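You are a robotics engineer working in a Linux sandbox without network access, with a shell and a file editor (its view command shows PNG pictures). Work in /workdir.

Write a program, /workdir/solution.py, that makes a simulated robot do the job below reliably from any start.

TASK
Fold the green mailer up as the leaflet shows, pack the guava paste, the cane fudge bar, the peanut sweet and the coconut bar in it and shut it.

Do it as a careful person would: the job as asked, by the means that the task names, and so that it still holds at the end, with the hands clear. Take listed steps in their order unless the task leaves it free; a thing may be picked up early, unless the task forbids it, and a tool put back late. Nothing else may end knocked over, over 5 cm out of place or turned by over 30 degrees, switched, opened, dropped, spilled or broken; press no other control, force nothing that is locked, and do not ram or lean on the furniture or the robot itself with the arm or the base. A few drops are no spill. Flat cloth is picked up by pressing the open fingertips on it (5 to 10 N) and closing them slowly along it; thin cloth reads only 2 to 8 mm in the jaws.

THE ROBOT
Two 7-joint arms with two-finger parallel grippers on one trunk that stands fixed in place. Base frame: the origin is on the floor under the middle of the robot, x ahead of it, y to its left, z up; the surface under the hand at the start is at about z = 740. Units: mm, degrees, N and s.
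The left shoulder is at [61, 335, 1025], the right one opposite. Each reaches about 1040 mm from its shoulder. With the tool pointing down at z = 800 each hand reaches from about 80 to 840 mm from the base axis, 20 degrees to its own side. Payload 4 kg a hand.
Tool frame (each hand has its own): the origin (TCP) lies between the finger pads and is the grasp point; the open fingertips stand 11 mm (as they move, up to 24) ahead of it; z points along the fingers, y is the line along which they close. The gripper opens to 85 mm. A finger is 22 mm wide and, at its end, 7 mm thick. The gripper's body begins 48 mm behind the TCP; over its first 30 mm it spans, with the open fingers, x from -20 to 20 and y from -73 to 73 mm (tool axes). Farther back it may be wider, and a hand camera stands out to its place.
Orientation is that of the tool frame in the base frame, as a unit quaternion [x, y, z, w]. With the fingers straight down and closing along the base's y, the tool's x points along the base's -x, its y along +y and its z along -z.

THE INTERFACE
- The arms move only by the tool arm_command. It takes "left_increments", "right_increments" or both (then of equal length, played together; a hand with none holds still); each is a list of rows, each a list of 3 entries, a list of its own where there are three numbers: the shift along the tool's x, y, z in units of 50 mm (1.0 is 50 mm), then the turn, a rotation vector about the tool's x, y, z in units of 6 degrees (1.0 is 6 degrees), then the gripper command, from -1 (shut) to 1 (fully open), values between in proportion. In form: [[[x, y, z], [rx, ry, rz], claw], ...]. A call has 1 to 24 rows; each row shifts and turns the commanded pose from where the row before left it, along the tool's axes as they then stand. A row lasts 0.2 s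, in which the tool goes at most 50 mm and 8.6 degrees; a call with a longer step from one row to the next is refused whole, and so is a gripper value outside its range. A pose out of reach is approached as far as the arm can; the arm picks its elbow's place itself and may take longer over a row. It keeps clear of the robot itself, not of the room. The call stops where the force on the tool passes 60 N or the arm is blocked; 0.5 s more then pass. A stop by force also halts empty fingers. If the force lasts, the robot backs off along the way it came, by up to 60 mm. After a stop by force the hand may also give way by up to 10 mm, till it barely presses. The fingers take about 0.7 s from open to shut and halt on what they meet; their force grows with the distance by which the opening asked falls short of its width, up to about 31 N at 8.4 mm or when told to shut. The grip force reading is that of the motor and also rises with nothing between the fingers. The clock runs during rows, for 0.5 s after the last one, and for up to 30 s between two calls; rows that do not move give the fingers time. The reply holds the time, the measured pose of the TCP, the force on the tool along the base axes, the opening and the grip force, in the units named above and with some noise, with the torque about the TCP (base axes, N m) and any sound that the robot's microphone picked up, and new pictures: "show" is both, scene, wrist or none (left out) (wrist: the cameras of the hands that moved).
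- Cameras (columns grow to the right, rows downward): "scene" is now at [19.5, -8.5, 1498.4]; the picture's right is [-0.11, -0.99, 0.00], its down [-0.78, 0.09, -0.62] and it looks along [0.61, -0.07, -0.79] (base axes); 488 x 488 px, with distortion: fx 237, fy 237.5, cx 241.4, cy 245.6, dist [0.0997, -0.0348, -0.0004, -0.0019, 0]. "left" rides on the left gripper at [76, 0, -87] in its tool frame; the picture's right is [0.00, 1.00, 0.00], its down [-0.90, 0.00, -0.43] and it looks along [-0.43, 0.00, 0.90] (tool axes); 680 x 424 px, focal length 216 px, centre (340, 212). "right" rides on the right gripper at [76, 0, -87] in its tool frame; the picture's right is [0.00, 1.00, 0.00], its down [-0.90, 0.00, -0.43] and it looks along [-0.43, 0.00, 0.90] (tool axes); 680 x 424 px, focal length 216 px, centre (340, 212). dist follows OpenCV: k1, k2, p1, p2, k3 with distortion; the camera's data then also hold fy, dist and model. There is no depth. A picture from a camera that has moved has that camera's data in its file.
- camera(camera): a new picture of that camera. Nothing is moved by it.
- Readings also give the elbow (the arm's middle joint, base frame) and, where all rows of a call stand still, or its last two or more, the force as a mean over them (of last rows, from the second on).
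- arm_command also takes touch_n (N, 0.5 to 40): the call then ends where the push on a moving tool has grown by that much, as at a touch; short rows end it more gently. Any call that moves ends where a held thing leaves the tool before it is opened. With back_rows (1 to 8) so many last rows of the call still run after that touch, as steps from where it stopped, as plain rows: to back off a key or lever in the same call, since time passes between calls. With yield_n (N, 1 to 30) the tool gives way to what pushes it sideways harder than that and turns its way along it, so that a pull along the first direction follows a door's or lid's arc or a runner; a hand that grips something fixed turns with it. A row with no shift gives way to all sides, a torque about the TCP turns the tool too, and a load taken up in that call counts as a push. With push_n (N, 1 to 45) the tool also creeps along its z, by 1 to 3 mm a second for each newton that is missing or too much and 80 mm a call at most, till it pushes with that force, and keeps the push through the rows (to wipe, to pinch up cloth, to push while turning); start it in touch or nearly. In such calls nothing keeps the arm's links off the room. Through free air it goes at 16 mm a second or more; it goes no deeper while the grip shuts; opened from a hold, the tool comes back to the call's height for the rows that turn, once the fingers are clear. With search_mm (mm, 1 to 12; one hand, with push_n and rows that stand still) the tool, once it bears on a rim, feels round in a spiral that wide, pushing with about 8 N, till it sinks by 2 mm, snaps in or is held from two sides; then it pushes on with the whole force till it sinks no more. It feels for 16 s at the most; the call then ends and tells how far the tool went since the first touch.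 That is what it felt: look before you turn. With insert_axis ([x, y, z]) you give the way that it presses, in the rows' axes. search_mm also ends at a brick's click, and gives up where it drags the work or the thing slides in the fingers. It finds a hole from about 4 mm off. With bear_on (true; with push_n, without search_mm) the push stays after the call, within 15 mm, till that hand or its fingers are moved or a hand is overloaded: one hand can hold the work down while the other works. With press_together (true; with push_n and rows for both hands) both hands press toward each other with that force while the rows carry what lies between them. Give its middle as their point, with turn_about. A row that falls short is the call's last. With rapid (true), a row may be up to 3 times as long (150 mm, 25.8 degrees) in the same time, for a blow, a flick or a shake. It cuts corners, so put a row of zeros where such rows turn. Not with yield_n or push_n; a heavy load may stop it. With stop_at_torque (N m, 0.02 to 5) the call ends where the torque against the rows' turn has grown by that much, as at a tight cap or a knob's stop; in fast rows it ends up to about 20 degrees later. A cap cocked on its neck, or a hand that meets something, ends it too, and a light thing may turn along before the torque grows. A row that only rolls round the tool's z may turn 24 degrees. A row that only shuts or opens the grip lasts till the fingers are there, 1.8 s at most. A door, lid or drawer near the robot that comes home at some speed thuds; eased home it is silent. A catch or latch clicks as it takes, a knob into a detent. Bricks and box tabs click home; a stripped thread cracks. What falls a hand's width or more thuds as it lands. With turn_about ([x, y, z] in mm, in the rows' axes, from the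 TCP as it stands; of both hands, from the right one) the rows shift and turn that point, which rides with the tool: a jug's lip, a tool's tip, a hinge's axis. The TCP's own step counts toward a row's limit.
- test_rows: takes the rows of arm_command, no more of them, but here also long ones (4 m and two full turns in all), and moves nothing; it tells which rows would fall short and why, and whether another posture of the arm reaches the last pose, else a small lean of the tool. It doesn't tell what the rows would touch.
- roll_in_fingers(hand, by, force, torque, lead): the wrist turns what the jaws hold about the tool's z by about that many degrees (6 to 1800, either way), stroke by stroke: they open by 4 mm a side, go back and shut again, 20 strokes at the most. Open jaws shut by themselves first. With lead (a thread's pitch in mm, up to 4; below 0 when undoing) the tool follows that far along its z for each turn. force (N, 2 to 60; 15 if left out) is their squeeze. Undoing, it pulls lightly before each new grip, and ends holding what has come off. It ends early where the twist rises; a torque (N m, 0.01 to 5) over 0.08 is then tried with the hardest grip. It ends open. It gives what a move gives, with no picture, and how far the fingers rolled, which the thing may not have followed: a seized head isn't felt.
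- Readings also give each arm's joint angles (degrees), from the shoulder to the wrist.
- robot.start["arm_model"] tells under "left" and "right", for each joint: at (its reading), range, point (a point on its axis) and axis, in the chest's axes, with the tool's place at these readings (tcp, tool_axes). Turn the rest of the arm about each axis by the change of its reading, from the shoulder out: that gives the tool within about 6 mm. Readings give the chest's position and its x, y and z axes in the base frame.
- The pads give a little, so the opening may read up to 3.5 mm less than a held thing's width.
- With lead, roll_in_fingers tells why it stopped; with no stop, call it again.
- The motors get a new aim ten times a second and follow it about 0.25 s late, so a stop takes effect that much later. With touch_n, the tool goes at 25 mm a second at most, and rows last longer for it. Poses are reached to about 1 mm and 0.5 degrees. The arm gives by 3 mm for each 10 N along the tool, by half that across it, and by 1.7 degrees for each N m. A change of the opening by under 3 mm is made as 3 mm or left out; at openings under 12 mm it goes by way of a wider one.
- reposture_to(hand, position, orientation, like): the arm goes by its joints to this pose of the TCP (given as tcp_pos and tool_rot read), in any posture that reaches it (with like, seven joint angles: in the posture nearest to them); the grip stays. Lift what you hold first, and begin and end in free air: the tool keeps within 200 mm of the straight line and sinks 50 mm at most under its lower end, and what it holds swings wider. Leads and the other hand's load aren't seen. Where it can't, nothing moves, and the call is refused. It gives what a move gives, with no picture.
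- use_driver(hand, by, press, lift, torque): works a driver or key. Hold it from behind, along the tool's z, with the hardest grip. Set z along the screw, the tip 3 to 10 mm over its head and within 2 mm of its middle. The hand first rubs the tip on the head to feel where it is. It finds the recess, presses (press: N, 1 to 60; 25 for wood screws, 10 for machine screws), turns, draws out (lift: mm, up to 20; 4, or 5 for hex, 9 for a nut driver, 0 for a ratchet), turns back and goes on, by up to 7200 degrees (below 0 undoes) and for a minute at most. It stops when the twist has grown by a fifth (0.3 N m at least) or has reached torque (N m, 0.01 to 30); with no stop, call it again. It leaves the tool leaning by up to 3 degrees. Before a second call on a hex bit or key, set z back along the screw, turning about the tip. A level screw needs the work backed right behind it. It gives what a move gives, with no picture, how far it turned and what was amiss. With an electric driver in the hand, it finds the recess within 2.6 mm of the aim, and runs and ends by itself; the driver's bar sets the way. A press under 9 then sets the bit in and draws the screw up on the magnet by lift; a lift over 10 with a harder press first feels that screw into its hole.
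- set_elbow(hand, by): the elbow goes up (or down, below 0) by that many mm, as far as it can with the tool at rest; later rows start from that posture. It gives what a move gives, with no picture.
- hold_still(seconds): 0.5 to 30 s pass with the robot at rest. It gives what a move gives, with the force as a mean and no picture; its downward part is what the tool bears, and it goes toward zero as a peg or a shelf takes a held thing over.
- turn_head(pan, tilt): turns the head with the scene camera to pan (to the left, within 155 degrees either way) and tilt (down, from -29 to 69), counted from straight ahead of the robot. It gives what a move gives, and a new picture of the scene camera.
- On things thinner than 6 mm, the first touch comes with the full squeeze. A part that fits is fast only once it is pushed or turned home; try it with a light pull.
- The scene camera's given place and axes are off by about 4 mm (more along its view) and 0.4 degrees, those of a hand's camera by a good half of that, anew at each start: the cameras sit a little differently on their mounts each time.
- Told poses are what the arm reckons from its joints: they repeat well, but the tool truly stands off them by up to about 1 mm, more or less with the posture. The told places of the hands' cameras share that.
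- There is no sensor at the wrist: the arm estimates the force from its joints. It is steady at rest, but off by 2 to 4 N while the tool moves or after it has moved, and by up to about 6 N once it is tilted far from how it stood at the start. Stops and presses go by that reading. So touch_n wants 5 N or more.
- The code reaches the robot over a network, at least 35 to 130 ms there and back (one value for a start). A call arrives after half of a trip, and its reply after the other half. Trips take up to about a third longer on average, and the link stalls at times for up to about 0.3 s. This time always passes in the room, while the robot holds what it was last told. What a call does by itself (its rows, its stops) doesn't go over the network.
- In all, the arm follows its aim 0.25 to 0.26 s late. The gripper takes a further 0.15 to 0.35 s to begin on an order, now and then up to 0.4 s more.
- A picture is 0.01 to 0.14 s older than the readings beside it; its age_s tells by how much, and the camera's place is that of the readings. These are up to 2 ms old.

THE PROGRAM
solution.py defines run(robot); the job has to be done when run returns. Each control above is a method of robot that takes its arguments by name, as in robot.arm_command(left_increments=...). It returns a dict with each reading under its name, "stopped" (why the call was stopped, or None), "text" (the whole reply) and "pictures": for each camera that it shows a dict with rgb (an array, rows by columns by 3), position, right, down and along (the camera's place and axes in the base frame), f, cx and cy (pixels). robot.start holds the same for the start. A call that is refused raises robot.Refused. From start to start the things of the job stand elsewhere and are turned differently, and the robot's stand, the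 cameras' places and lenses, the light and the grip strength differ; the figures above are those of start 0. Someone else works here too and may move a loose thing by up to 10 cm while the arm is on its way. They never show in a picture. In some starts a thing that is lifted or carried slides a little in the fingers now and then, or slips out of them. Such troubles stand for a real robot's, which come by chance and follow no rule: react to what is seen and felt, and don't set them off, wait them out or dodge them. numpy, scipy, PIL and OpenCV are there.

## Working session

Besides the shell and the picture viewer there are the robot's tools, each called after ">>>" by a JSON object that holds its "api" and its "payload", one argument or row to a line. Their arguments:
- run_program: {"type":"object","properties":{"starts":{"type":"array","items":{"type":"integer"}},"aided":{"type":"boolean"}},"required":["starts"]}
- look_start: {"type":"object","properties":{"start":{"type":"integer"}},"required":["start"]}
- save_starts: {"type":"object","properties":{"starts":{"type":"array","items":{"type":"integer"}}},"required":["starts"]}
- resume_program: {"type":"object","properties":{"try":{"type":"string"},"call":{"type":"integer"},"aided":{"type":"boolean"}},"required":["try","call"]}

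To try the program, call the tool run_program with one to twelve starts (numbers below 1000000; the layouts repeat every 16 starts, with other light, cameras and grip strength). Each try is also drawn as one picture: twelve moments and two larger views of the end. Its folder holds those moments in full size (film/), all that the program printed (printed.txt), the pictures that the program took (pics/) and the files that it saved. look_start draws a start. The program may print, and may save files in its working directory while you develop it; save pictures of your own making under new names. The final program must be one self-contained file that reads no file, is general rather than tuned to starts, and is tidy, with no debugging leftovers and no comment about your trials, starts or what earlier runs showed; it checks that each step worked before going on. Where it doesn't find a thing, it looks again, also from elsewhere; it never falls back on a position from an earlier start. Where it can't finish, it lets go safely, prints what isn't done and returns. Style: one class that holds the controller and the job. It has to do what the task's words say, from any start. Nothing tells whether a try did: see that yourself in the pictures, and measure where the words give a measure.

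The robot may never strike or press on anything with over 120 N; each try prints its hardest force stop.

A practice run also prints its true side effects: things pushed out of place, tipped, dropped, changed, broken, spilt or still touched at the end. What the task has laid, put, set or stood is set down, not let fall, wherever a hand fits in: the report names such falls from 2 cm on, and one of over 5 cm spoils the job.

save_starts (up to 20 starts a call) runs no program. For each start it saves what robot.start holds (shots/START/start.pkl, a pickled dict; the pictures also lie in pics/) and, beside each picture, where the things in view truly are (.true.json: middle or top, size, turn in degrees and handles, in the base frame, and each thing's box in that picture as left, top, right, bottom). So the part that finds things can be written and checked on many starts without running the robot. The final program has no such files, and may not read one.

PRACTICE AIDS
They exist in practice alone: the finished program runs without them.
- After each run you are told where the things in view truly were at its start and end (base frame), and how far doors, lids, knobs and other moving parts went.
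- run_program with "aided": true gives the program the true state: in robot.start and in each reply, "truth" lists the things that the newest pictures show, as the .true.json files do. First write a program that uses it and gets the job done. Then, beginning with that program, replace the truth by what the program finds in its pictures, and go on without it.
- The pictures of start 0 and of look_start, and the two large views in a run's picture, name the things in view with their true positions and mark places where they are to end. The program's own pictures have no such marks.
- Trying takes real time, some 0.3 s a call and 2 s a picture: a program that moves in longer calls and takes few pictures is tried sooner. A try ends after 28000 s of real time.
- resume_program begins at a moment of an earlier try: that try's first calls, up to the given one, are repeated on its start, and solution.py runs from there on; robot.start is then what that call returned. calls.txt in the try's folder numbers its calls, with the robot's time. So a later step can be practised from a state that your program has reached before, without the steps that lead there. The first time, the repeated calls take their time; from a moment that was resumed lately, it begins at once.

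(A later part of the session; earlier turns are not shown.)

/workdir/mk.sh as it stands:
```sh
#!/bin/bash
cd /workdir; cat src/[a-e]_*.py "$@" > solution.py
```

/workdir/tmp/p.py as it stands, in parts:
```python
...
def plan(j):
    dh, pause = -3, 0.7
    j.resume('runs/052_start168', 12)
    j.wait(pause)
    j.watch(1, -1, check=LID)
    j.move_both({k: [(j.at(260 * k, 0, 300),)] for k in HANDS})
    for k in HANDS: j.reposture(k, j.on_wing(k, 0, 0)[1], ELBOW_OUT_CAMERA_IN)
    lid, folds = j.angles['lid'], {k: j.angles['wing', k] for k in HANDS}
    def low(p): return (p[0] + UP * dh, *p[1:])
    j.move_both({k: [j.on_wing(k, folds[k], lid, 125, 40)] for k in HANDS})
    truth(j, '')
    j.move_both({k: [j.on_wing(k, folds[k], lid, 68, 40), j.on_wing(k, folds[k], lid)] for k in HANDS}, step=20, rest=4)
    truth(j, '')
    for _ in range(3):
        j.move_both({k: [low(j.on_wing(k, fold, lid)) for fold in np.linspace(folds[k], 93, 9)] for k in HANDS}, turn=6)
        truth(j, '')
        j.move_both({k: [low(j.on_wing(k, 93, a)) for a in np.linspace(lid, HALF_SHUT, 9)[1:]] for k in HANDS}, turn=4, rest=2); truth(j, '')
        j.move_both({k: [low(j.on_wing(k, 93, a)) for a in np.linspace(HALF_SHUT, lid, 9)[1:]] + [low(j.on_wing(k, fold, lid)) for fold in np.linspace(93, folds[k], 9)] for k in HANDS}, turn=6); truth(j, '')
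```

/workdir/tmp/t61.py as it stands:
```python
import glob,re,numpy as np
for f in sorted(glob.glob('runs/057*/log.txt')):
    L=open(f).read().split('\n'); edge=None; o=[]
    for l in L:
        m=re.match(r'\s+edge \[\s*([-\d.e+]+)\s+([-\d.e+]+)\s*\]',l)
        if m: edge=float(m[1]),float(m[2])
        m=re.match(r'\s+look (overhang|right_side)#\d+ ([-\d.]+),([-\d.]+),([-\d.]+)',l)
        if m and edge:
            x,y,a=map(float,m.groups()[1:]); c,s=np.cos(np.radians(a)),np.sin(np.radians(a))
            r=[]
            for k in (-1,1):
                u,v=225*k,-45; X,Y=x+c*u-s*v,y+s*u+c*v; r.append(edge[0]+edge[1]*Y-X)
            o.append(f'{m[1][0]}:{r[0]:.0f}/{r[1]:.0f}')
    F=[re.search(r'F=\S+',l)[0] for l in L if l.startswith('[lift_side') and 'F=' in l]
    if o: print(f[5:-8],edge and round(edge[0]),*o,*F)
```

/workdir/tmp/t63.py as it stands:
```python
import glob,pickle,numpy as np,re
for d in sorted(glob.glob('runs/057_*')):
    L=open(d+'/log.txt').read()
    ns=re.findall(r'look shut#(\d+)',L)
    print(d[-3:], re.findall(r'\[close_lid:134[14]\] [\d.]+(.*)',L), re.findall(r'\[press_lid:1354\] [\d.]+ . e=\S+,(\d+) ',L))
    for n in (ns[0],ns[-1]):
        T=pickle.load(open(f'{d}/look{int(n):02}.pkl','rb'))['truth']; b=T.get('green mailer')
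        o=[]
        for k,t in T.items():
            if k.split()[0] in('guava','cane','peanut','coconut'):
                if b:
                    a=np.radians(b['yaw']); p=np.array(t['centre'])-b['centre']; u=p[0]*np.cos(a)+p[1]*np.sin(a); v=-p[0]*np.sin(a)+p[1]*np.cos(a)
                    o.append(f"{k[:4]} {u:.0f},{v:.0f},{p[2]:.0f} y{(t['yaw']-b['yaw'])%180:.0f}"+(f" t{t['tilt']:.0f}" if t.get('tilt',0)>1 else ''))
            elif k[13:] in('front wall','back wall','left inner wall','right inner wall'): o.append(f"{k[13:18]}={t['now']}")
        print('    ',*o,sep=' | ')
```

>>> {"api": "run_program", "payload": {
  "starts": [168,171,172,177,178,179,180,181],
  "aided": true
}}

```text
start 168: the program ran to its end; ended at 745 s after 453 calls; force stops 0; side effects: none; picture: runs/057_start168/film.png
truly, at the start (base frame, mm): green mailer middle [578.0, -11.0, 741.0], turned -53.0 degrees; guava paste middle [803.0, 299.0, 750.0], turned -64.0 degrees; green mailer inside top [582.0, -8.0, 743.0], turned -53.0 degrees; cane fudge bar middle [596.0, 225.0, 750.0], turned 68.0 degrees; peanut sweet middle [599.0, -327.0, 749.0], turned 136.0 degrees; coconut bar middle [471.0, -269.0, 749.0], turned -103.0 degrees; green mailer right front ear middle [581.0, -151.0, 741.0], turned to -0.0 degrees (shut 90.0, open 0.0); green mailer front wall middle [512.0, -60.0, 741.0], turned to 0.0 degrees (shut 90.0, open 0.0); green mailer left inner wall middle [467.0, 139.0, 741.0], turned to 0.0 degrees (shut 90.0, open 0.0); green mailer right outer wall middle [652.0, -109.0, 741.0], turned to -0.0 degrees (shut 90.0, open 0.0); green mailer right wall top middle [671.0, -135.0, 741.0], turned to 0.0 degrees (shut 90.0, open 0.0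); green mailer left wall top middle [486.0, 113.0, 741.0], turned to 0.0 degrees (shut 90.0, open 0.0); green mailer right inner wall middle [690.0, -160.0, 741.0], turned to 0.0 degrees (shut 90.0, open 0.0); green mailer left outer wall middle [505.0, 87.0, 741.0], turned to -0.0 degrees (shut 90.0, open 0.0); green mailer left front ear middle [445.0, 32.0, 741.0], turned to -0.0 degrees (shut 90.0, open 0.0); green mailer left back ear middle [576.0, 129.0, 741.0], turned to 0.0 degrees (shut 90.0, open 0.0)
truly, at the end (base frame, mm): green mailer right wall top middle [597.0, -90.0, 799.0], turned to 93.4 degrees (shut 90.0, open 0.0); green mailer left wall top middle [589.0, 90.0, 799.0], turned to 90.8 degrees (shut 90.0, open 0.0); green mailer right outer wall middle [597.0, -94.0, 771.0], turned to 89.5 degrees (shut 90.0, open 0.0); green mailer left outer wall middle [589.0, 93.0, 771.0], turned to 89.5 degrees (shut 90.0, open 0.0); green mailer right lid wing middle [597.0, -82.0, 776.0], turned to 88.9 degrees (shut 90.0, open 0.0); green mailer left lid wing middle [591.0, 82.0, 776.0], turned to 88.9 degrees (shut 90.0, open 0.0); green mailer right inner wall middle [596.0, -86.0, 771.0], turned to 85.9 degrees (shut 90.0, open 0.0); green mailer left inner wall middle [590.0, 86.0, 771.0], turned to 88.5 degrees (shut 90.0, open 0.0); green mailer lid middle [594.0, 0.0, 797.0], turned to 91.5 degrees (shut 90.0, open 0.0); green mailer back wall middle [646.0, 2.0, 771.0], turned to 91.0 degrees (shut 90.0, open 0.0); green mailer front wall middle [539.0, -2.0, 770.0], turned to 89.3 degrees (shut 90.0, open 0.0); green mailer tuck flap middle [542.0, -2.0, 769.0], turned to 88.0 degrees (shut 90.0, open 0.0); clothes brush middle [560.0,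 -620.0, 755.0], turned -82.0 degrees
truly, parts that move: green mailer right front ear turns from 90 (shut) to 0 (open) degrees: -0 at the start, -27.9 to 171.6 on the way, 89.5 at the end; green mailer front wall turns from 90 (shut) to 0 (open) degrees: 0 at the start, -2.8 to 146.5 on the way, 89.3 at the end; green mailer left inner wall turns from 90 (shut) to 0 (open) degrees: 0 at the start, 0 to 108.9 on the way, 88.5 at the end; green mailer right outer wall turns from 90 (shut) to 0 (open) degrees: -0 at the start, -0 to 90.4 on the way, 89.5 at the end; green mailer right wall top turns from 90 (shut) to 0 (open) degrees: 0 at the start, 0 to 99.2 on the way, 93.4 at the end; green mailer left wall top turns from 90 (shut) to 0 (open) degrees: 0 at the start, 0 to 96.2 on the way, 90.8 at the end; green mailer right inner wall turns from 90 (shut) to 0 (open) degrees: 0 at the start, 0 to 109.3 on the way, 85.9 at the end; green mailer left outer wall turns from 90 (shut) to 0 (open) degrees: -0 at the start, -0 to 90.5 on the way, 89.5 at the end
The mailer is folded, packed and shut.

start 171: the program ran to its end; ended at 705 s after 403 calls; force stops 0; side effects: none; picture: runs/057_start171/film.png
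truly, at the start (base frame, mm): green mailer middle [570.0, -106.0, 741.0], turned -111.0 degrees; guava paste middle [833.0, 140.0, 750.0], turned -118.0 degrees; green mailer inside top [574.0, -107.0, 743.0], turned -111.0 degrees; cane fudge bar middle [632.0, 192.0, 750.0], turned -99.0 degrees; peanut sweet middle [635.0, -471.0, 749.0], turned -76.0 degrees; coconut bar middle [829.0, -419.0, 749.0], turned 19.0 degrees; green mailer right inner wall middle [503.0, -280.0, 741.0], turned to 0.0 degrees (shut 90.0, open 0.0); green mailer right wall top middle [514.0, -250.0, 741.0], turned to 0.0 degrees (shut 90.0, open 0.0); green mailer right outer wall middle [526.0, -220.0, 741.0], turned to -0.0 degrees (shut 90.0, open 0.0); green mailer right front ear middle [453.0, -182.0, 741.0], turned to -0.0 degrees (shut 90.0, open 0.0); green mailer left front ear middle [535.0, 30.0, 741.0], turned to -0.0 degrees (shut 90.0, open 0.0); green mailer right back ear middle [605.0, -241.0, 741.0], turned to 0.0 degrees (shut 90.0, open 0.0); green mailer front wall middle [493.0, -76.0, 741.0], turned to 0.0 degrees (shut 90.0, open 0.0); green mailer left wall top middle [626.0, 39.0, 741.0], turned to 0.0 degrees (shut 90.0, open 0.0); green mailer left outer wall middle [615.0, 8.0, 741.0], turned to -0.0 degrees (shut 90.0, open 0.0); green mailer left inner wall middle [638.0, 68.0, 741.0], turned to 0.0 degrees (shut 90.0, open 0.0)
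truly, at the end (base frame, mm): green mailer left wall top middle [592.0, 92.0, 800.0], turned to 89.6 degrees (shut 90.0, open 0.0); green mailer right wall top middle [598.0, -88.0, 800.0], turned to 90.4 degrees (shut 90.0, open 0.0); green mailer left outer wall middle [592.0, 96.0, 771.0], turned to 89.5 degrees (shut 90.0, open 0.0); green mailer right outer wall middle [598.0, -91.0, 771.0], turned to 89.5 degrees (shut 90.0, open 0.0); green mailer left lid wing middle [593.0, 85.0, 776.0], turned to 88.9 degrees (shut 90.0, open 0.0); green mailer right lid wing middle [598.0, -80.0, 776.0], turned to 88.9 degrees (shut 90.0, open 0.0); green mailer left inner wall middle [592.0, 89.0, 771.0], turned to 89.6 degrees (shut 90.0, open 0.0); green mailer right inner wall middle [598.0, -84.0, 771.0], turned to 88.9 degrees (shut 90.0, open 0.0); green mailer lid middle [595.0, 2.0, 797.0], turned to 91.5 degrees (shut 90.0, open 0.0); green mailer back wall middle [648.0, 4.0, 771.0], turned to 91.0 degrees (shut 90.0, open 0.0); green mailer front wall middle [541.0, 1.0, 770.0], turned to 89.3 degrees (shut 90.0, open 0.0); green mailer tuck flap middle [544.0, 1.0, 769.0], turned to 88.0 degrees (shut 90.0, open 0.0)
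truly, parts that move: green mailer right inner wall turns from 90 (shut) to 0 (open) degrees: 0 at the start, 0 to 109.7 on the way, 88.9 at the end; green mailer right wall top turns from 90 (shut) to 0 (open) degrees: 0 at the start, 0 to 98.4 on the way, 90.4 at the end; green mailer right outer wall turns from 90 (shut) to 0 (open) degrees: -0 at the start, -0 to 90.5 on the way, 89.5 at the end; green mailer right front ear turns from 90 (shut) to 0 (open) degrees: -0 at the start, -22.6 to 171.7 on the way, 89.5 at the end; green mailer left front ear turns from 90 (shut) to 0 (open) degrees: -0 at the start, -22.6 to 171.1 on the way, 89.5 at the end; green mailer right back ear turns from 90 (shut) to 0 (open) degrees: 0 at the start, -27.9 to 169.3 on the way, 89.5 at the end; green mailer front wall turns from 90 (shut) to 0 (open) degrees: 0 at the start, -2.9 to 144.4 on the way, 89.3 at the end; green mailer left wall top turns from 90 (shut) to 0 (open) degrees: 0 at the start, 0 to 97.5 on the way, 89.6 at the end
The mailer is folded, packed and shut.

start 172: the program ran to its end; ended at 791 s after 491 calls; force stops 0; side effects: none; picture: runs/057_start172/film.png
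truly, at the start (base frame, mm): green mailer middle [676.0, -17.0, 741.0], turned 64.0 degrees; guava paste middle [493.0, 349.0, 750.0], turned -164.0 degrees; green mailer inside top [672.0, -15.0, 743.0], turned 64.0 degrees; cane fudge bar middle [612.0, 362.0, 750.0], turned -180.0 degrees; peanut sweet middle [726.0, -359.0, 749.0], turned -144.0 degrees; coconut bar middle [580.0, -304.0, 749.0], turned 105.0 degrees; green mailer left inner wall middle [594.0, -185.0, 741.0], turned to 0.0 degrees (shut 90.0, open 0.0); green mailer left wall top middle [608.0, -157.0, 741.0], turned to 0.0 degrees (shut 90.0, open 0.0); green mailer left back ear middle [553.0, -84.0, 741.0], turned to 0.0 degrees (shut 90.0, open 0.0); green mailer left outer wall middle [622.0, -127.0, 741.0], turned to -0.0 degrees (shut 90.0, open 0.0); green mailer left lid wing middle [482.0, -38.0, 741.0], turned to 0.0 degrees (shut 90.0, open 0.0); green mailer right lid wing middle [572.0, 148.0, 741.0], turned to 0.0 degrees (shut 90.0, open 0.0); green mailer tuck flap middle [458.0, 88.0, 741.0], turned to -0.0 degrees (shut 90.0, open 0.0); green mailer left front ear middle [700.0, -155.0, 741.0], turned to -0.0 degrees (shut 90.0, open 0.0); green mailer lid middle [528.0, 54.0, 741.0], turned to -0.0 degrees (shut 90.0, open 0.0); green mailer right back ear middle [652.0, 121.0, 741.0], turned to 0.0 degrees (shut 90.0, open 0.0)
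truly, at the end (base frame, mm): green mailer left wall top middle [591.0, 91.0, 800.0], turned to 85.7 degrees (shut 90.0, open 0.0); green mailer right wall top middle [599.0, -90.0, 799.0], turned to 93.7 degrees (shut 90.0, open 0.0); green mailer left outer wall middle [590.0, 94.0, 771.0], turned to 89.5 degrees (shut 90.0, open 0.0); green mailer right outer wall middle [599.0, -93.0, 771.0], turned to 89.5 degrees (shut 90.0, open 0.0); green mailer left lid wing middle [592.0, 83.0, 776.0], turned to 88.9 degrees (shut 90.0, open 0.0); green mailer right lid wing middle [600.0, -82.0, 776.0], turned to 88.9 degrees (shut 90.0, open 0.0); green mailer left inner wall middle [591.0, 87.0, 772.0], turned to 93.6 degrees (shut 90.0, open 0.0); green mailer right inner wall middle [599.0, -86.0, 771.0], turned to 85.6 degrees (shut 90.0, open 0.0); green mailer lid middle [595.0, 0.0, 797.0], turned to 91.5 degrees (shut 90.0, open 0.0); green mailer back wall middle [648.0, 3.0, 771.0], turned to 91.0 degrees (shut 90.0, open 0.0); green mailer front wall middle [541.0, -2.0, 770.0], turned to 89.3 degrees (shut 90.0, open 0.0); green mailer tuck flap middle [544.0, -2.0, 769.0], turned to 88.0 degrees (shut 90.0, open 0.0); clothes brush middle [560.0, -620.0, 755.0], turned -82.0 degrees
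truly, parts that move: green mailer left inner wall turns from 90 (shut) to 0 (open) degrees: 0 at the start, 0 to 108.9 on the way, 93.6 at the end; green mailer left wall top turns from 90 (shut) to 0 (open) degrees: 0 at the start, 0 to 95.7 on the way, 85.7 at the end; green mailer left back ear turns from 90 (shut) to 0 (open) degrees: 0 at the start, -27.7 to 168.9 on the way, 89.5 at the end; green mailer left outer wall turns from 90 (shut) to 0 (open) degrees: -0 at the start, -0 to 90.5 on the way, 89.5 at the end; green mailer left lid wing turns from 90 (shut) to 0 (open) degrees: 0 at the start, -0.2 to 92.9 on the way, 88.9 at the end; green mailer right lid wing turns from 90 (shut) to 0 (open) degrees: 0 at the start, 0 to 92.7 on the way, 88.9 at the end; green mailer tuck flap turns from 90 (shut) to 0 (open) degrees: -0 at the start, -1.3 to 112.2 on the way, 88 at the end; green mailer left front ear turns from 90 (shut) to 0 (open) degrees: -0 at the start, -23.8 to 171.6 on the way, 89.5 at the end
The mailer is folded, packed and shut.

start 177: the program ran to its end; ended at 722 s after 402 calls; force stops 0; side effects: none; picture: runs/057_start177/film.png
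truly, at the start (base frame, mm): green mailer middle [523.0, 14.0, 741.0], turned -86.0 degrees; guava paste middle [560.0, 278.0, 750.0], turned 100.0 degrees; green mailer inside top [527.0, 14.0, 743.0], turned -86.0 degrees; cane fudge bar middle [724.0, 351.0, 750.0], turned 107.0 degrees; peanut sweet middle [515.0, -383.0, 749.0], turned 11.0 degrees; coconut bar middle [612.0, -312.0, 749.0], turned -70.0 degrees; green mailer left wall top middle [511.0, 168.0, 741.0], turned to 0.0 degrees (shut 90.0, open 0.0); green mailer left inner wall middle [509.0, 200.0, 741.0], turned to 0.0 degrees (shut 90.0, open 0.0); green mailer left outer wall middle [514.0, 136.0, 741.0], turned to -0.0 degrees (shut 90.0, open 0.0); green mailer right inner wall middle [537.0, -172.0, 741.0], turned to 0.0 degrees (shut 90.0, open 0.0); green mailer left back ear middle [596.0, 133.0, 741.0], turned to 0.0 degrees (shut 90.0, open 0.0); green mailer left front ear middle [433.0, 121.0, 741.0], turned to -0.0 degrees (shut 90.0, open 0.0); green mailer right wall top middle [535.0, -141.0, 741.0], turned to 0.0 degrees (shut 90.0, open 0.0); green mailer right outer wall middle [532.0, -108.0, 741.0], turned to -0.0 degrees (shut 90.0, open 0.0); green mailer right front ear middle [450.0, -106.0, 741.0], turned to -0.0 degrees (shut 90.0, open 0.0); green mailer left lid wing middle [680.0, 129.0, 741.0], turned to 0.0 degrees (shut 90.0, open 0.0)
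truly, at the end (base frame, mm): green mailer left wall top middle [590.0, 87.0, 800.0], turned to 88.3 degrees (shut 90.0, open 0.0); green mailer right wall top middle [597.0, -93.0, 799.0], turned to 93.7 degrees (shut 90.0, open 0.0); green mailer left outer wall middle [590.0, 90.0, 771.0], turned to 89.5 degrees (shut 90.0, open 0.0); green mailer right outer wall middle [597.0, -97.0, 771.0], turned to 89.5 degrees (shut 90.0, open 0.0); green mailer left lid wing middle [592.0, 79.0, 776.0], turned to 88.9 degrees (shut 90.0, open 0.0); green mailer right lid wing middle [597.0, -85.0, 776.0], turned to 88.9 degrees (shut 90.0, open 0.0); green mailer left inner wall middle [591.0, 83.0, 771.0], turned to 91.0 degrees (shut 90.0, open 0.0); green mailer right inner wall middle [597.0, -89.0, 771.0], turned to 85.6 degrees (shut 90.0, open 0.0); green mailer lid middle [594.0, -3.0, 797.0], turned to 91.5 degrees (shut 90.0, open 0.0); green mailer back wall middle [647.0, -1.0, 771.0], turned to 91.1 degrees (shut 90.0, open 0.0); green mailer front wall middle [539.0, -5.0, 770.0], turned to 89.3 degrees (shut 90.0, open 0.0); green mailer tuck flap middle [542.0, -5.0, 769.0], turned to 88.1 degrees (shut 90.0, open 0.0); clothes brush middle [560.0, -620.0, 755.0], turned -82.0 degrees
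truly, parts that move: green mailer left wall top turns from 90 (shut) to 0 (open) degrees: 0 at the start, 0 to 95.1 on the way, 88.3 at the end; green mailer left inner wall turns from 90 (shut) to 0 (open) degrees: 0 at the start, 0 to 109.3 on the way, 91 at the end; green mailer left outer wall turns from 90 (shut) to 0 (open) degrees: -0 at the start, -0 to 90.5 on the way, 89.5 at the end; green mailer right inner wall turns from 90 (shut) to 0 (open) degrees: 0 at the start, 0 to 109.8 on the way, 85.6 at the end; green mailer left back ear turns from 90 (shut) to 0 (open) degrees: 0 at the start, -27.1 to 169.4 on the way, 89.5 at the end; green mailer left front ear turns from 90 (shut) to 0 (open) degrees: -0 at the start, -25.3 to 170.8 on the way, 89.5 at the end; green mailer right wall top turns from 90 (shut) to 0 (open) degrees: 0 at the start, 0 to 99 on the way, 93.7 at the end; green mailer right outer wall turns from 90 (shut) to 0 (open) degrees: -0 at the start, -0 to 90.4 on the way, 89.5 at the end
The mailer is folded, packed and shut.

start 178: the program ran to its end; ended at 814 s after 466 calls; force stops 0; side effects: none; picture: runs/057_start178/film.png
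truly, at the start (base frame, mm): green mailer middle [568.0, 10.0, 741.0], turned -103.0 degrees; guava paste middle [513.0, 286.0, 750.0], turned 119.0 degrees; green mailer inside top [572.0, 9.0, 743.0], turned -103.0 degrees; cane fudge bar middle [716.0, 413.0, 750.0], turned -156.0 degrees; peanut sweet middle [746.0, -202.0, 749.0], turned -146.0 degrees; coconut bar middle [655.0, -416.0, 749.0], turned -84.0 degrees; green mailer right inner wall middle [526.0, -172.0, 741.0], turned to 0.0 degrees (shut 90.0, open 0.0); green mailer right wall top middle [533.0, -141.0, 741.0], turned to 0.0 degrees (shut 90.0, open 0.0); green mailer right outer wall middle [541.0, -109.0, 741.0], turned to -0.0 degrees (shut 90.0, open 0.0); green mailer left front ear middle [515.0, 139.0, 741.0], turned to -0.0 degrees (shut 90.0, open 0.0); green mailer right front ear middle [463.0, -82.0, 741.0], turned to -0.0 degrees (shut 90.0, open 0.0); green mailer left inner wall middle [611.0, 192.0, 741.0], turned to 0.0 degrees (shut 90.0, open 0.0); green mailer right back ear middle [622.0, -119.0, 741.0], turned to 0.0 degrees (shut 90.0, open 0.0); green mailer left wall top middle [603.0, 161.0, 741.0], turned to 0.0 degrees (shut 90.0, open 0.0); green mailer left outer wall middle [596.0, 130.0, 741.0], turned to -0.0 degrees (shut 90.0, open 0.0); green mailer front wall middle [488.0, 29.0, 741.0], turned to 0.0 degrees (shut 90.0, open 0.0)
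truly, at the end (base frame, mm): green mailer left wall top middle [589.0, 90.0, 800.0], turned to 90.3 degrees (shut 90.0, open 0.0); green mailer right wall top middle [596.0, -90.0, 799.0], turned to 91.0 degrees (shut 90.0, open 0.0); green mailer left outer wall middle [589.0, 94.0, 771.0], turned to 89.5 degrees (shut 90.0, open 0.0); green mailer right outer wall middle [596.0, -93.0, 771.0], turned to 89.5 degrees (shut 90.0, open 0.0); green mailer left lid wing middle [590.0, 83.0, 776.0], turned to 88.9 degrees (shut 90.0, open 0.0); green mailer right lid wing middle [597.0, -82.0, 776.0], turned to 88.9 degrees (shut 90.0, open 0.0); green mailer left inner wall middle [589.0, 87.0, 771.0], turned to 89.0 degrees (shut 90.0, open 0.0); green mailer right inner wall middle [596.0, -86.0, 771.0], turned to 88.3 degrees (shut 90.0, open 0.0); green mailer lid middle [593.0, 0.0, 797.0], turned to 91.5 degrees (shut 90.0, open 0.0); green mailer back wall middle [646.0, 2.0, 771.0], turned to 91.0 degrees (shut 90.0, open 0.0); green mailer front wall middle [538.0, -2.0, 770.0], turned to 89.3 degrees (shut 90.0, open 0.0); green mailer tuck flap middle [541.0, -2.0, 769.0], turned to 88.0 degrees (shut 90.0, open 0.0); clothes brush middle [560.0, -620.0, 755.0], turned -82.0 degrees
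truly, parts that move: green mailer right inner wall turns from 90 (shut) to 0 (open) degrees: 0 at the start, 0 to 108.2 on the way, 88.3 at the end; green mailer right wall top turns from 90 (shut) to 0 (open) degrees: 0 at the start, 0 to 99.2 on the way, 91 at the end; green mailer right outer wall turns from 90 (shut) to 0 (open) degrees: -0 at the start, -0 to 90.5 on the way, 89.5 at the end; green mailer left front ear turns from 90 (shut) to 0 (open) degrees: -0 at the start, -27.7 to 168.8 on the way, 89.5 at the end; green mailer right front ear turns from 90 (shut) to 0 (open) degrees: -0 at the start, -27.7 to 171.9 on the way, 89.5 at the end; green mailer left inner wall turns from 90 (shut) to 0 (open) degrees: 0 at the start, 0 to 109 on the way, 89 at the end; green mailer right back ear turns from 90 (shut) to 0 (open) degrees: 0 at the start, -27.8 to 168.2 on the way, 89.5 at the end; green mailer left wall top turns from 90 (shut) to 0 (open) degrees: 0 at the start, 0 to 95.2 on the way, 90.3 at the end
The mailer is folded, packed and shut.

start 179: the program ran to its end; ended at 769 s after 414 calls; force stops 0; side effects: none; picture: runs/057_start179/film.png
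truly, at the start (base frame, mm): green mailer middle [543.0, -52.0, 741.0], turned -80.0 degrees; guava paste middle [770.0, 221.0, 750.0], turned -34.0 degrees; green mailer inside top [547.0, -51.0, 743.0], turned -80.0 degrees; cane fudge bar middle [482.0, 336.0, 750.0], turned -71.0 degrees; peanut sweet middle [728.0, -284.0, 749.0], turned -154.0 degrees; coconut bar middle [591.0, -328.0, 749.0], turned -46.0 degrees; green mailer left inner wall middle [510.0, 132.0, 741.0], turned to 0.0 degrees (shut 90.0, open 0.0); green mailer left wall top middle [516.0, 101.0, 741.0], turned to 0.0 degrees (shut 90.0, open 0.0); green mailer left outer wall middle [521.0, 69.0, 741.0], turned to -0.0 degrees (shut 90.0, open 0.0); green mailer right front ear middle [483.0, -178.0, 741.0], turned to -0.0 degrees (shut 90.0, open 0.0); green mailer right inner wall middle [576.0, -236.0, 741.0], turned to 0.0 degrees (shut 90.0, open 0.0); green mailer right wall top middle [570.0, -204.0, 741.0], turned to 0.0 degrees (shut 90.0, open 0.0); green mailer left back ear middle [603.0, 74.0, 741.0], turned to 0.0 degrees (shut 90.0, open 0.0); green mailer right outer wall middle [565.0, -173.0, 741.0], turned to -0.0 degrees (shut 90.0, open 0.0); green mailer left front ear middle [442.0, 46.0, 741.0], turned to -0.0 degrees (shut 90.0, open 0.0); green mailer left lid wing middle [687.0, 79.0, 741.0], turned to 0.0 degrees (shut 90.0, open 0.0)
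truly, at the end (base frame, mm): green mailer right wall top middle [595.0, -87.0, 799.0], turned to 93.4 degrees (shut 90.0, open 0.0); green mailer left wall top middle [591.0, 93.0, 800.0], turned to 87.7 degrees (shut 90.0, open 0.0); green mailer right outer wall middle [595.0, -90.0, 771.0], turned to 89.5 degrees (shut 90.0, open 0.0); green mailer left outer wall middle [590.0, 97.0, 771.0], turned to 89.5 degrees (shut 90.0, open 0.0); green mailer right lid wing middle [596.0, -79.0, 776.0], turned to 88.9 degrees (shut 90.0, open 0.0); green mailer left lid wing middle [591.0, 85.0, 776.0], turned to 88.9 degrees (shut 90.0, open 0.0); green mailer right inner wall middle [595.0, -83.0, 771.0], turned to 85.9 degrees (shut 90.0, open 0.0); green mailer left inner wall middle [591.0, 89.0, 771.0], turned to 91.6 degrees (shut 90.0, open 0.0); green mailer lid middle [593.0, 3.0, 797.0], turned to 91.4 degrees (shut 90.0, open 0.0); green mailer back wall middle [646.0, 4.0, 771.0], turned to 91.1 degrees (shut 90.0, open 0.0); green mailer front wall middle [538.0, 2.0, 770.0], turned to 89.2 degrees (shut 90.0, open 0.0); green mailer tuck flap middle [541.0, 2.0, 769.0], turned to 88.1 degrees (shut 90.0, open 0.0)
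truly, parts that move: green mailer left inner wall turns from 90 (shut) to 0 (open) degrees: 0 at the start, 0 to 108.7 on the way, 91.6 at the end; green mailer left wall top turns from 90 (shut) to 0 (open) degrees: 0 at the start, 0 to 97.8 on the way, 87.7 at the end; green mailer left outer wall turns from 90 (shut) to 0 (open) degrees: -0 at the start, -0 to 90.5 on the way, 89.5 at the end; green mailer right front ear turns from 90 (shut) to 0 (open) degrees: -0 at the start, -27.3 to 171.5 on the way, 89.5 at the end; green mailer right inner wall turns from 90 (shut) to 0 (open) degrees: 0 at the start, 0 to 108.5 on the way, 85.9 at the end; green mailer right wall top turns from 90 (shut) to 0 (open) degrees: 0 at the start, 0 to 99.1 on the way, 93.4 at the end; green mailer left back ear turns from 90 (shut) to 0 (open) degrees: 0 at the start, -27.9 to 168.1 on the way, 89.5 at the end; green mailer right outer wall turns from 90 (shut) to 0 (open) degrees: -0 at the start, -0 to 90.5 on the way, 89.5 at the end
The mailer is folded, packed and shut.

start 180: the program ran to its end; ended at 659 s after 353 calls; force stops 0; side effects: none; picture: runs/057_start180/film.png
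truly, at the start (base frame, mm): green mailer middle [541.0, -27.0, 741.0], turned -94.0 degrees; guava paste middle [527.0, 384.0, 750.0], turned -169.0 degrees; green mailer inside top [545.0, -27.0, 743.0], turned -94.0 degrees; cane fudge bar middle [697.0, 335.0, 750.0], turned 157.0 degrees; peanut sweet middle [769.0, -223.0, 749.0], turned -179.0 degrees; coconut bar middle [585.0, -348.0, 749.0], turned 168.0 degrees; green mailer right inner wall middle [528.0, -213.0, 741.0], turned to 0.0 degrees (shut 90.0, open 0.0); green mailer right wall top middle [530.0, -182.0, 741.0], turned to 0.0 degrees (shut 90.0, open 0.0); green mailer right outer wall middle [532.0, -149.0, 741.0], turned to -0.0 degrees (shut 90.0, open 0.0); green mailer right front ear middle [452.0, -135.0, 741.0], turned to -0.0 degrees (shut 90.0, open 0.0); green mailer right back ear middle [615.0, -146.0, 741.0], turned to 0.0 degrees (shut 90.0, open 0.0); green mailer left front ear middle [467.0, 92.0, 741.0], turned to -0.0 degrees (shut 90.0, open 0.0); green mailer left inner wall middle [553.0, 159.0, 741.0], turned to 0.0 degrees (shut 90.0, open 0.0); green mailer left wall top middle [551.0, 127.0, 741.0], turned to 0.0 degrees (shut 90.0, open 0.0); green mailer front wall middle [458.0, -22.0, 741.0], turned to 0.0 degrees (shut 90.0, open 0.0); green mailer left outer wall middle [549.0, 95.0, 741.0], turned to -0.0 degrees (shut 90.0, open 0.0)
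truly, at the end (base frame, mm): green mailer left wall top middle [593.0, 88.0, 799.0], turned to 93.0 degrees (shut 90.0, open 0.0); green mailer right wall top middle [598.0, -93.0, 800.0], turned to 89.8 degrees (shut 90.0, open 0.0); green mailer left outer wall middle [593.0, 91.0, 771.0], turned to 89.5 degrees (shut 90.0, open 0.0); green mailer right outer wall middle [598.0, -96.0, 771.0], turned to 89.5 degrees (shut 90.0, open 0.0); green mailer left lid wing middle [594.0, 80.0, 776.0], turned to 88.9 degrees (shut 90.0, open 0.0); green mailer right lid wing middle [598.0, -85.0, 776.0], turned to 88.9 degrees (shut 90.0, open 0.0); green mailer right inner wall middle [597.0, -89.0, 771.0], turned to 89.5 degrees (shut 90.0, open 0.0); green mailer left inner wall middle [593.0, 84.0, 771.0], turned to 86.3 degrees (shut 90.0, open 0.0); green mailer lid middle [596.0, -2.0, 797.0], turned to 91.5 degrees (shut 90.0, open 0.0); green mailer back wall middle [649.0, -1.0, 771.0], turned to 91.0 degrees (shut 90.0, open 0.0); green mailer front wall middle [541.0, -4.0, 770.0], turned to 89.3 degrees (shut 90.0, open 0.0); green mailer tuck flap middle [544.0, -4.0, 769.0], turned to 88.0 degrees (shut 90.0, open 0.0); clothes brush middle [560.0, -620.0, 755.0], turned -82.0 degrees
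truly, parts that move: green mailer right inner wall turns from 90 (shut) to 0 (open) degrees: 0 at the start, 0 to 108.9 on the way, 89.5 at the end; green mailer right wall top turns from 90 (shut) to 0 (open) degrees: 0 at the start, 0 to 99.2 on the way, 89.8 at the end; green mailer right outer wall turns from 90 (shut) to 0 (open) degrees: -0 at the start, -0 to 90.5 on the way, 89.5 at the end; green mailer right front ear turns from 90 (shut) to 0 (open) degrees: -0 at the start, -25.4 to 172 on the way, 89.5 at the end; green mailer right back ear turns from 90 (shut) to 0 (open) degrees: 0 at the start, -27.9 to 168.8 on the way, 89.5 at the end; green mailer left front ear turns from 90 (shut) to 0 (open) degrees: -0 at the start, -25.4 to 171.5 on the way, 89.5 at the end; green mailer left inner wall turns from 90 (shut) to 0 (open) degrees: 0 at the start, 0 to 109 on the way, 86.3 at the end; green mailer left wall top turns from 90 (shut) to 0 (open) degrees: 0 at the start, 0 to 97.7 on the way, 93 at the end
The mailer is folded, packed and shut.

start 181: the program ran to its end; ended at 726 s after 415 calls; force stops 0; side effects: none; picture: runs/057_start181/film.png
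truly, at the start (base frame, mm): green mailer middle [559.0, -18.0, 741.0], turned -108.0 degrees; guava paste middle [643.0, 394.0, 750.0], turned -101.0 degrees; green mailer inside top [563.0, -19.0, 743.0], turned -108.0 degrees; cane fudge bar middle [817.0, 178.0, 750.0], turned -113.0 degrees; peanut sweet middle [481.0, -312.0, 749.0], turned -47.0 degrees; coconut bar middle [742.0, -303.0, 749.0], turned 82.0 degrees; green mailer right inner wall middle [500.0, -195.0, 741.0], turned to 0.0 degrees (shut 90.0, open 0.0); green mailer right wall top middle [510.0, -165.0, 741.0], turned to 0.0 degrees (shut 90.0, open 0.0); green mailer right outer wall middle [520.0, -134.0, 741.0], turned to -0.0 degrees (shut 90.0, open 0.0); green mailer right back ear middle [600.0, -152.0, 741.0], turned to 0.0 degrees (shut 90.0, open 0.0); green mailer right front ear middle [445.0, -100.0, 741.0], turned to -0.0 degrees (shut 90.0, open 0.0); green mailer left inner wall middle [618.0, 159.0, 741.0], turned to 0.0 degrees (shut 90.0, open 0.0); green mailer left wall top middle [608.0, 129.0, 741.0], turned to 0.0 degrees (shut 90.0, open 0.0); green mailer left front ear middle [517.0, 116.0, 741.0], turned to -0.0 degrees (shut 90.0, open 0.0); green mailer right lid wing middle [683.0, -168.0, 741.0], turned to 0.0 degrees (shut 90.0, open 0.0); green mailer left outer wall middle [598.0, 98.0, 741.0], turned to -0.0 degrees (shut 90.0, open 0.0)
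truly, at the end (base frame, mm): green mailer right wall top middle [594.0, -91.0, 800.0], turned to 89.8 degrees (shut 90.0, open 0.0); green mailer left wall top middle [589.0, 90.0, 800.0], turned to 88.9 degrees (shut 90.0, open 0.0); green mailer right outer wall middle [595.0, -94.0, 771.0], turned to 89.5 degrees (shut 90.0, open 0.0); green mailer left outer wall middle [589.0, 93.0, 771.0], turned to 89.5 degrees (shut 90.0, open 0.0); green mailer right lid wing middle [595.0, -83.0, 776.0], turned to 88.9 degrees (shut 90.0, open 0.0); green mailer left lid wing middle [590.0, 82.0, 776.0], turned to 88.9 degrees (shut 90.0, open 0.0); green mailer right inner wall middle [594.0, -87.0, 771.0], turned to 89.5 degrees (shut 90.0, open 0.0); green mailer left inner wall middle [589.0, 86.0, 771.0], turned to 90.4 degrees (shut 90.0, open 0.0); green mailer lid middle [592.0, 0.0, 797.0], turned to 91.5 degrees (shut 90.0, open 0.0); green mailer back wall middle [645.0, 1.0, 771.0], turned to 91.0 degrees (shut 90.0, open 0.0); green mailer front wall middle [537.0, -2.0, 770.0], turned to 89.3 degrees (shut 90.0, open 0.0); green mailer tuck flap middle [540.0, -2.0, 769.0], turned to 88.0 degrees (shut 90.0, open 0.0); leaflet middle [930.0, -94.0, 873.0], turned -86.0 degrees; clothes brush middle [560.0, -620.0, 755.0], turned -82.0 degrees
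truly, parts that move: green mailer right inner wall turns from 90 (shut) to 0 (open) degrees: 0 at the start, 0 to 108.7 on the way, 89.5 at the end; green mailer right wall top turns from 90 (shut) to 0 (open) degrees: 0 at the start, 0 to 99.1 on the way, 89.8 at the end; green mailer right outer wall turns from 90 (shut) to 0 (open) degrees: -0 at the start, -0 to 90.4 on the way, 89.5 at the end; green mailer right back ear turns from 90 (shut) to 0 (open) degrees: 0 at the start, -27.5 to 168.4 on the way, 89.5 at the end; green mailer right front ear turns from 90 (shut) to 0 (open) degrees: -0 at the start, -26.4 to 171.8 on the way, 89.5 at the end; green mailer left inner wall turns from 90 (shut) to 0 (open) degrees: 0 at the start, 0 to 108.7 on the way, 90.4 at the end; green mailer left wall top turns from 90 (shut) to 0 (open) degrees: 0 at the start, 0 to 96.6 on the way, 88.9 at the end; green mailer left front ear turns from 90 (shut) to 0 (open) degrees: -0 at the start, -26.4 to 170.3 on the way, 89.5 at the end
The mailer is folded, packed and shut.
```

```bash
cd /workdir; ./mk.sh; sed -i 's/052_/057_/; s/close_lid:134\[03\]/close_lid:134[14]/; s/press_lid:1353/press_lid:1354/' tmp/t63.py; python3 tmp/t63.py | sed 's/| \(left\|right\) *=[0-9.]* *//g'; sed -i 's#runs/052#runs/057#' tmp/t61.py; python3 tmp/t61.py; grep -h '!!' runs/057*/log.txt | sort | uniq -c; grep -h "^\[fold_wings.*F=" runs/057*/log.txt | cut -c1-110 | head -12
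```

```text
168 [' L e=-3,2,3 F=-3,3,3', ' L e=-2,1,3 F=-0,0,2'] ['7', '8']
     | guav -28,2,12 y90 | cane 30,2,12 y90 | pean -30,0,31 y90 | coco 27,3,31 y90 
     | guav -29,1,12 y90 | cane 30,1,12 y90 | pean -31,-2,31 y90 | coco 27,0,31 y90 | back =91.1 | front=89.3
171 ['', ''] ['7']
     | guav -29,3,12 y90 | cane 28,5,12 y90 | pean -30,2,31 y90 | coco 28,3,31 y89 
     | guav -29,2,12 y90 | cane 28,4,12 y90 | pean -31,0,31 y89 | coco 27,1,31 y89 | back =91.0 | front=89.3
172 [' L e=-2,2,3 F=2,-0,5', ''] ['7', '8']
     | guav -29,2,12 y91 | cane 28,3,12 y90 | pean -31,5,31 y90 | coco 28,2,31 y90 
     | guav -30,2,12 y90 | cane 29,1,12 y90 | pean -32,4,31 y89 | coco 28,1,31 y90 | back =91.0 | front=89.3
177 [' L e=-2,2,3 F=-0,6,2', ''] ['6']
     | guav -28,4,12 y91 | cane 31,5,12 y91 | pean -29,-1,31 y91 | coco 29,1,31 y91 
     | guav -29,3,12 y90 | cane 31,4,12 y91 | pean -30,-2,31 y90 | coco 29,-1,31 y90 | back =91.1 | front=89.3
178 [' L e=-3,2,3 F=-0,3,2', ' L e=-3,0,3 F=0,4,4'] ['7', '8']
     | guav -28,3,12 y91 | cane 30,3,12 y91 | pean -30,1,31 y90 | coco 28,2,31 y90 
     | guav -29,2,12 y90 | cane 29,2,12 y91 | pean -31,0,31 y90 | coco 27,0,31 y90 | back =91.1 | front=89.3
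179 ['', ''] ['7']
     | guav -29,3,12 y90 | cane 29,4,12 y90 | pean -30,4,31 y90 | coco 27,-0,31 y90 
     | guav -30,2,12 y90 | cane 29,3,12 y90 | pean -31,3,31 y90 | coco 26,-1,31 y90 | back =91.1 | front=89.2
180 [' L e=-1,2,3 F=1,3,2', ' L e=1,0,3 F=-0,1,3'] ['7', '8']
     | guav -28,3,12 y90 | cane 30,5,12 y90 | pean -29,-2,31 y90 | coco 28,-0,31 y89 
     | guav -28,1,12 y90 | cane 31,4,12 y91 | pean -29,-3,31 y90 | coco 28,-1,31 y90 | back =91.0 | front=89.3
181 ['', ''] ['7']
     | guav -27,4,12 y91 | cane 31,4,12 y91 | pean -29,2,31 y90 | coco 29,3,31 y90 
     | guav -30,3,12 y90 | cane 29,2,12 y90 | pean -31,1,31 y89 | coco 30,-4,31 y92 | back =91.0 | front=89.3
057_start168 412 o:28/16 r:29/15 r:28/26
057_start171 461 o:29/17 r:24/14 r:24/23
057_start172 412 o:29/18 r:26/16 r:27/24
057_start177 412 o:29/15 r:29/12 r:30/26
057_start178 412 o:27/18 r:28/15 r:29/26
057_start179 411 o:28/19 r:25/16 r:26/25
057_start180 411 o:27/20 r:23/19 r:25/26
057_start181 412 o:27/19 r:25/16 r:28/27
      8 !! The mailer is folded, packed and shut.
[fold_wings:1296] 643.0 R e=-0,0,3 F=0,0,4 w=3.1/26N L w=3.1/26N
[fold_wings:1296] 614.1 R w=3.3/32N L e=1,-0,3 F=0,0,3 w=2.9/31N
[fold_wings:1298] 618.5 R w=3.3/32N L e=1,-1,1 F=6,-1,2 w=3.3/32N
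[fold_wings:1296] 686.8 R e=-1,-1,3 F=1,-1,6 w=2.8/27N L w=3.2/26N
[fold_wings:1298] 691.2 R w=3.2/27N L e=0,-1,0 F=8,-2,2 w=3.2/27N
[fold_wings:1296] 630.7 R w=2.8/38N L e=1,1,3 F=-0,0,5 w=2.8/38N
[fold_wings:1296] 709.3 R e=-2,-1,3 F=0,-3,6 w=3.3/24N L e=-1,0,3 F=-2,1,3 w=2.9/24N
[fold_wings:1298] 713.8 R e=-1,-1,-0 F=-7,-2,-0 w=3.3/23N L w=3.3/24N
[fold_wings:1296] 674.9 R w=3.0/22N L e=1,-1,4 F=4,-1,5 w=3.0/22N
[fold_wings:1296] 556.3 R e=-1,-0,3 F=0,-1,5 w=2.7/33N L e=0,0,3 F=1,-1,4 w=2.7/33N
[fold_wings:1296] 632.9 R e=-1,-1,3 F=-1,-2,3 w=3.2/16N L w=3.2/16N
```

```bash
cd /workdir && cmp solution.py tmp/solution_057.py && echo same && wc -l solution.py && ls | head -50
```

```text
same
1427 solution.py
__pycache__
dev
f2.sh
flt.sh
jt.py
lg.sh
mk.sh
mont.py
pics
rl.sh
runs
sa.sh
sg.sh
shots
solution.py
src
start0
sur
tmp
```

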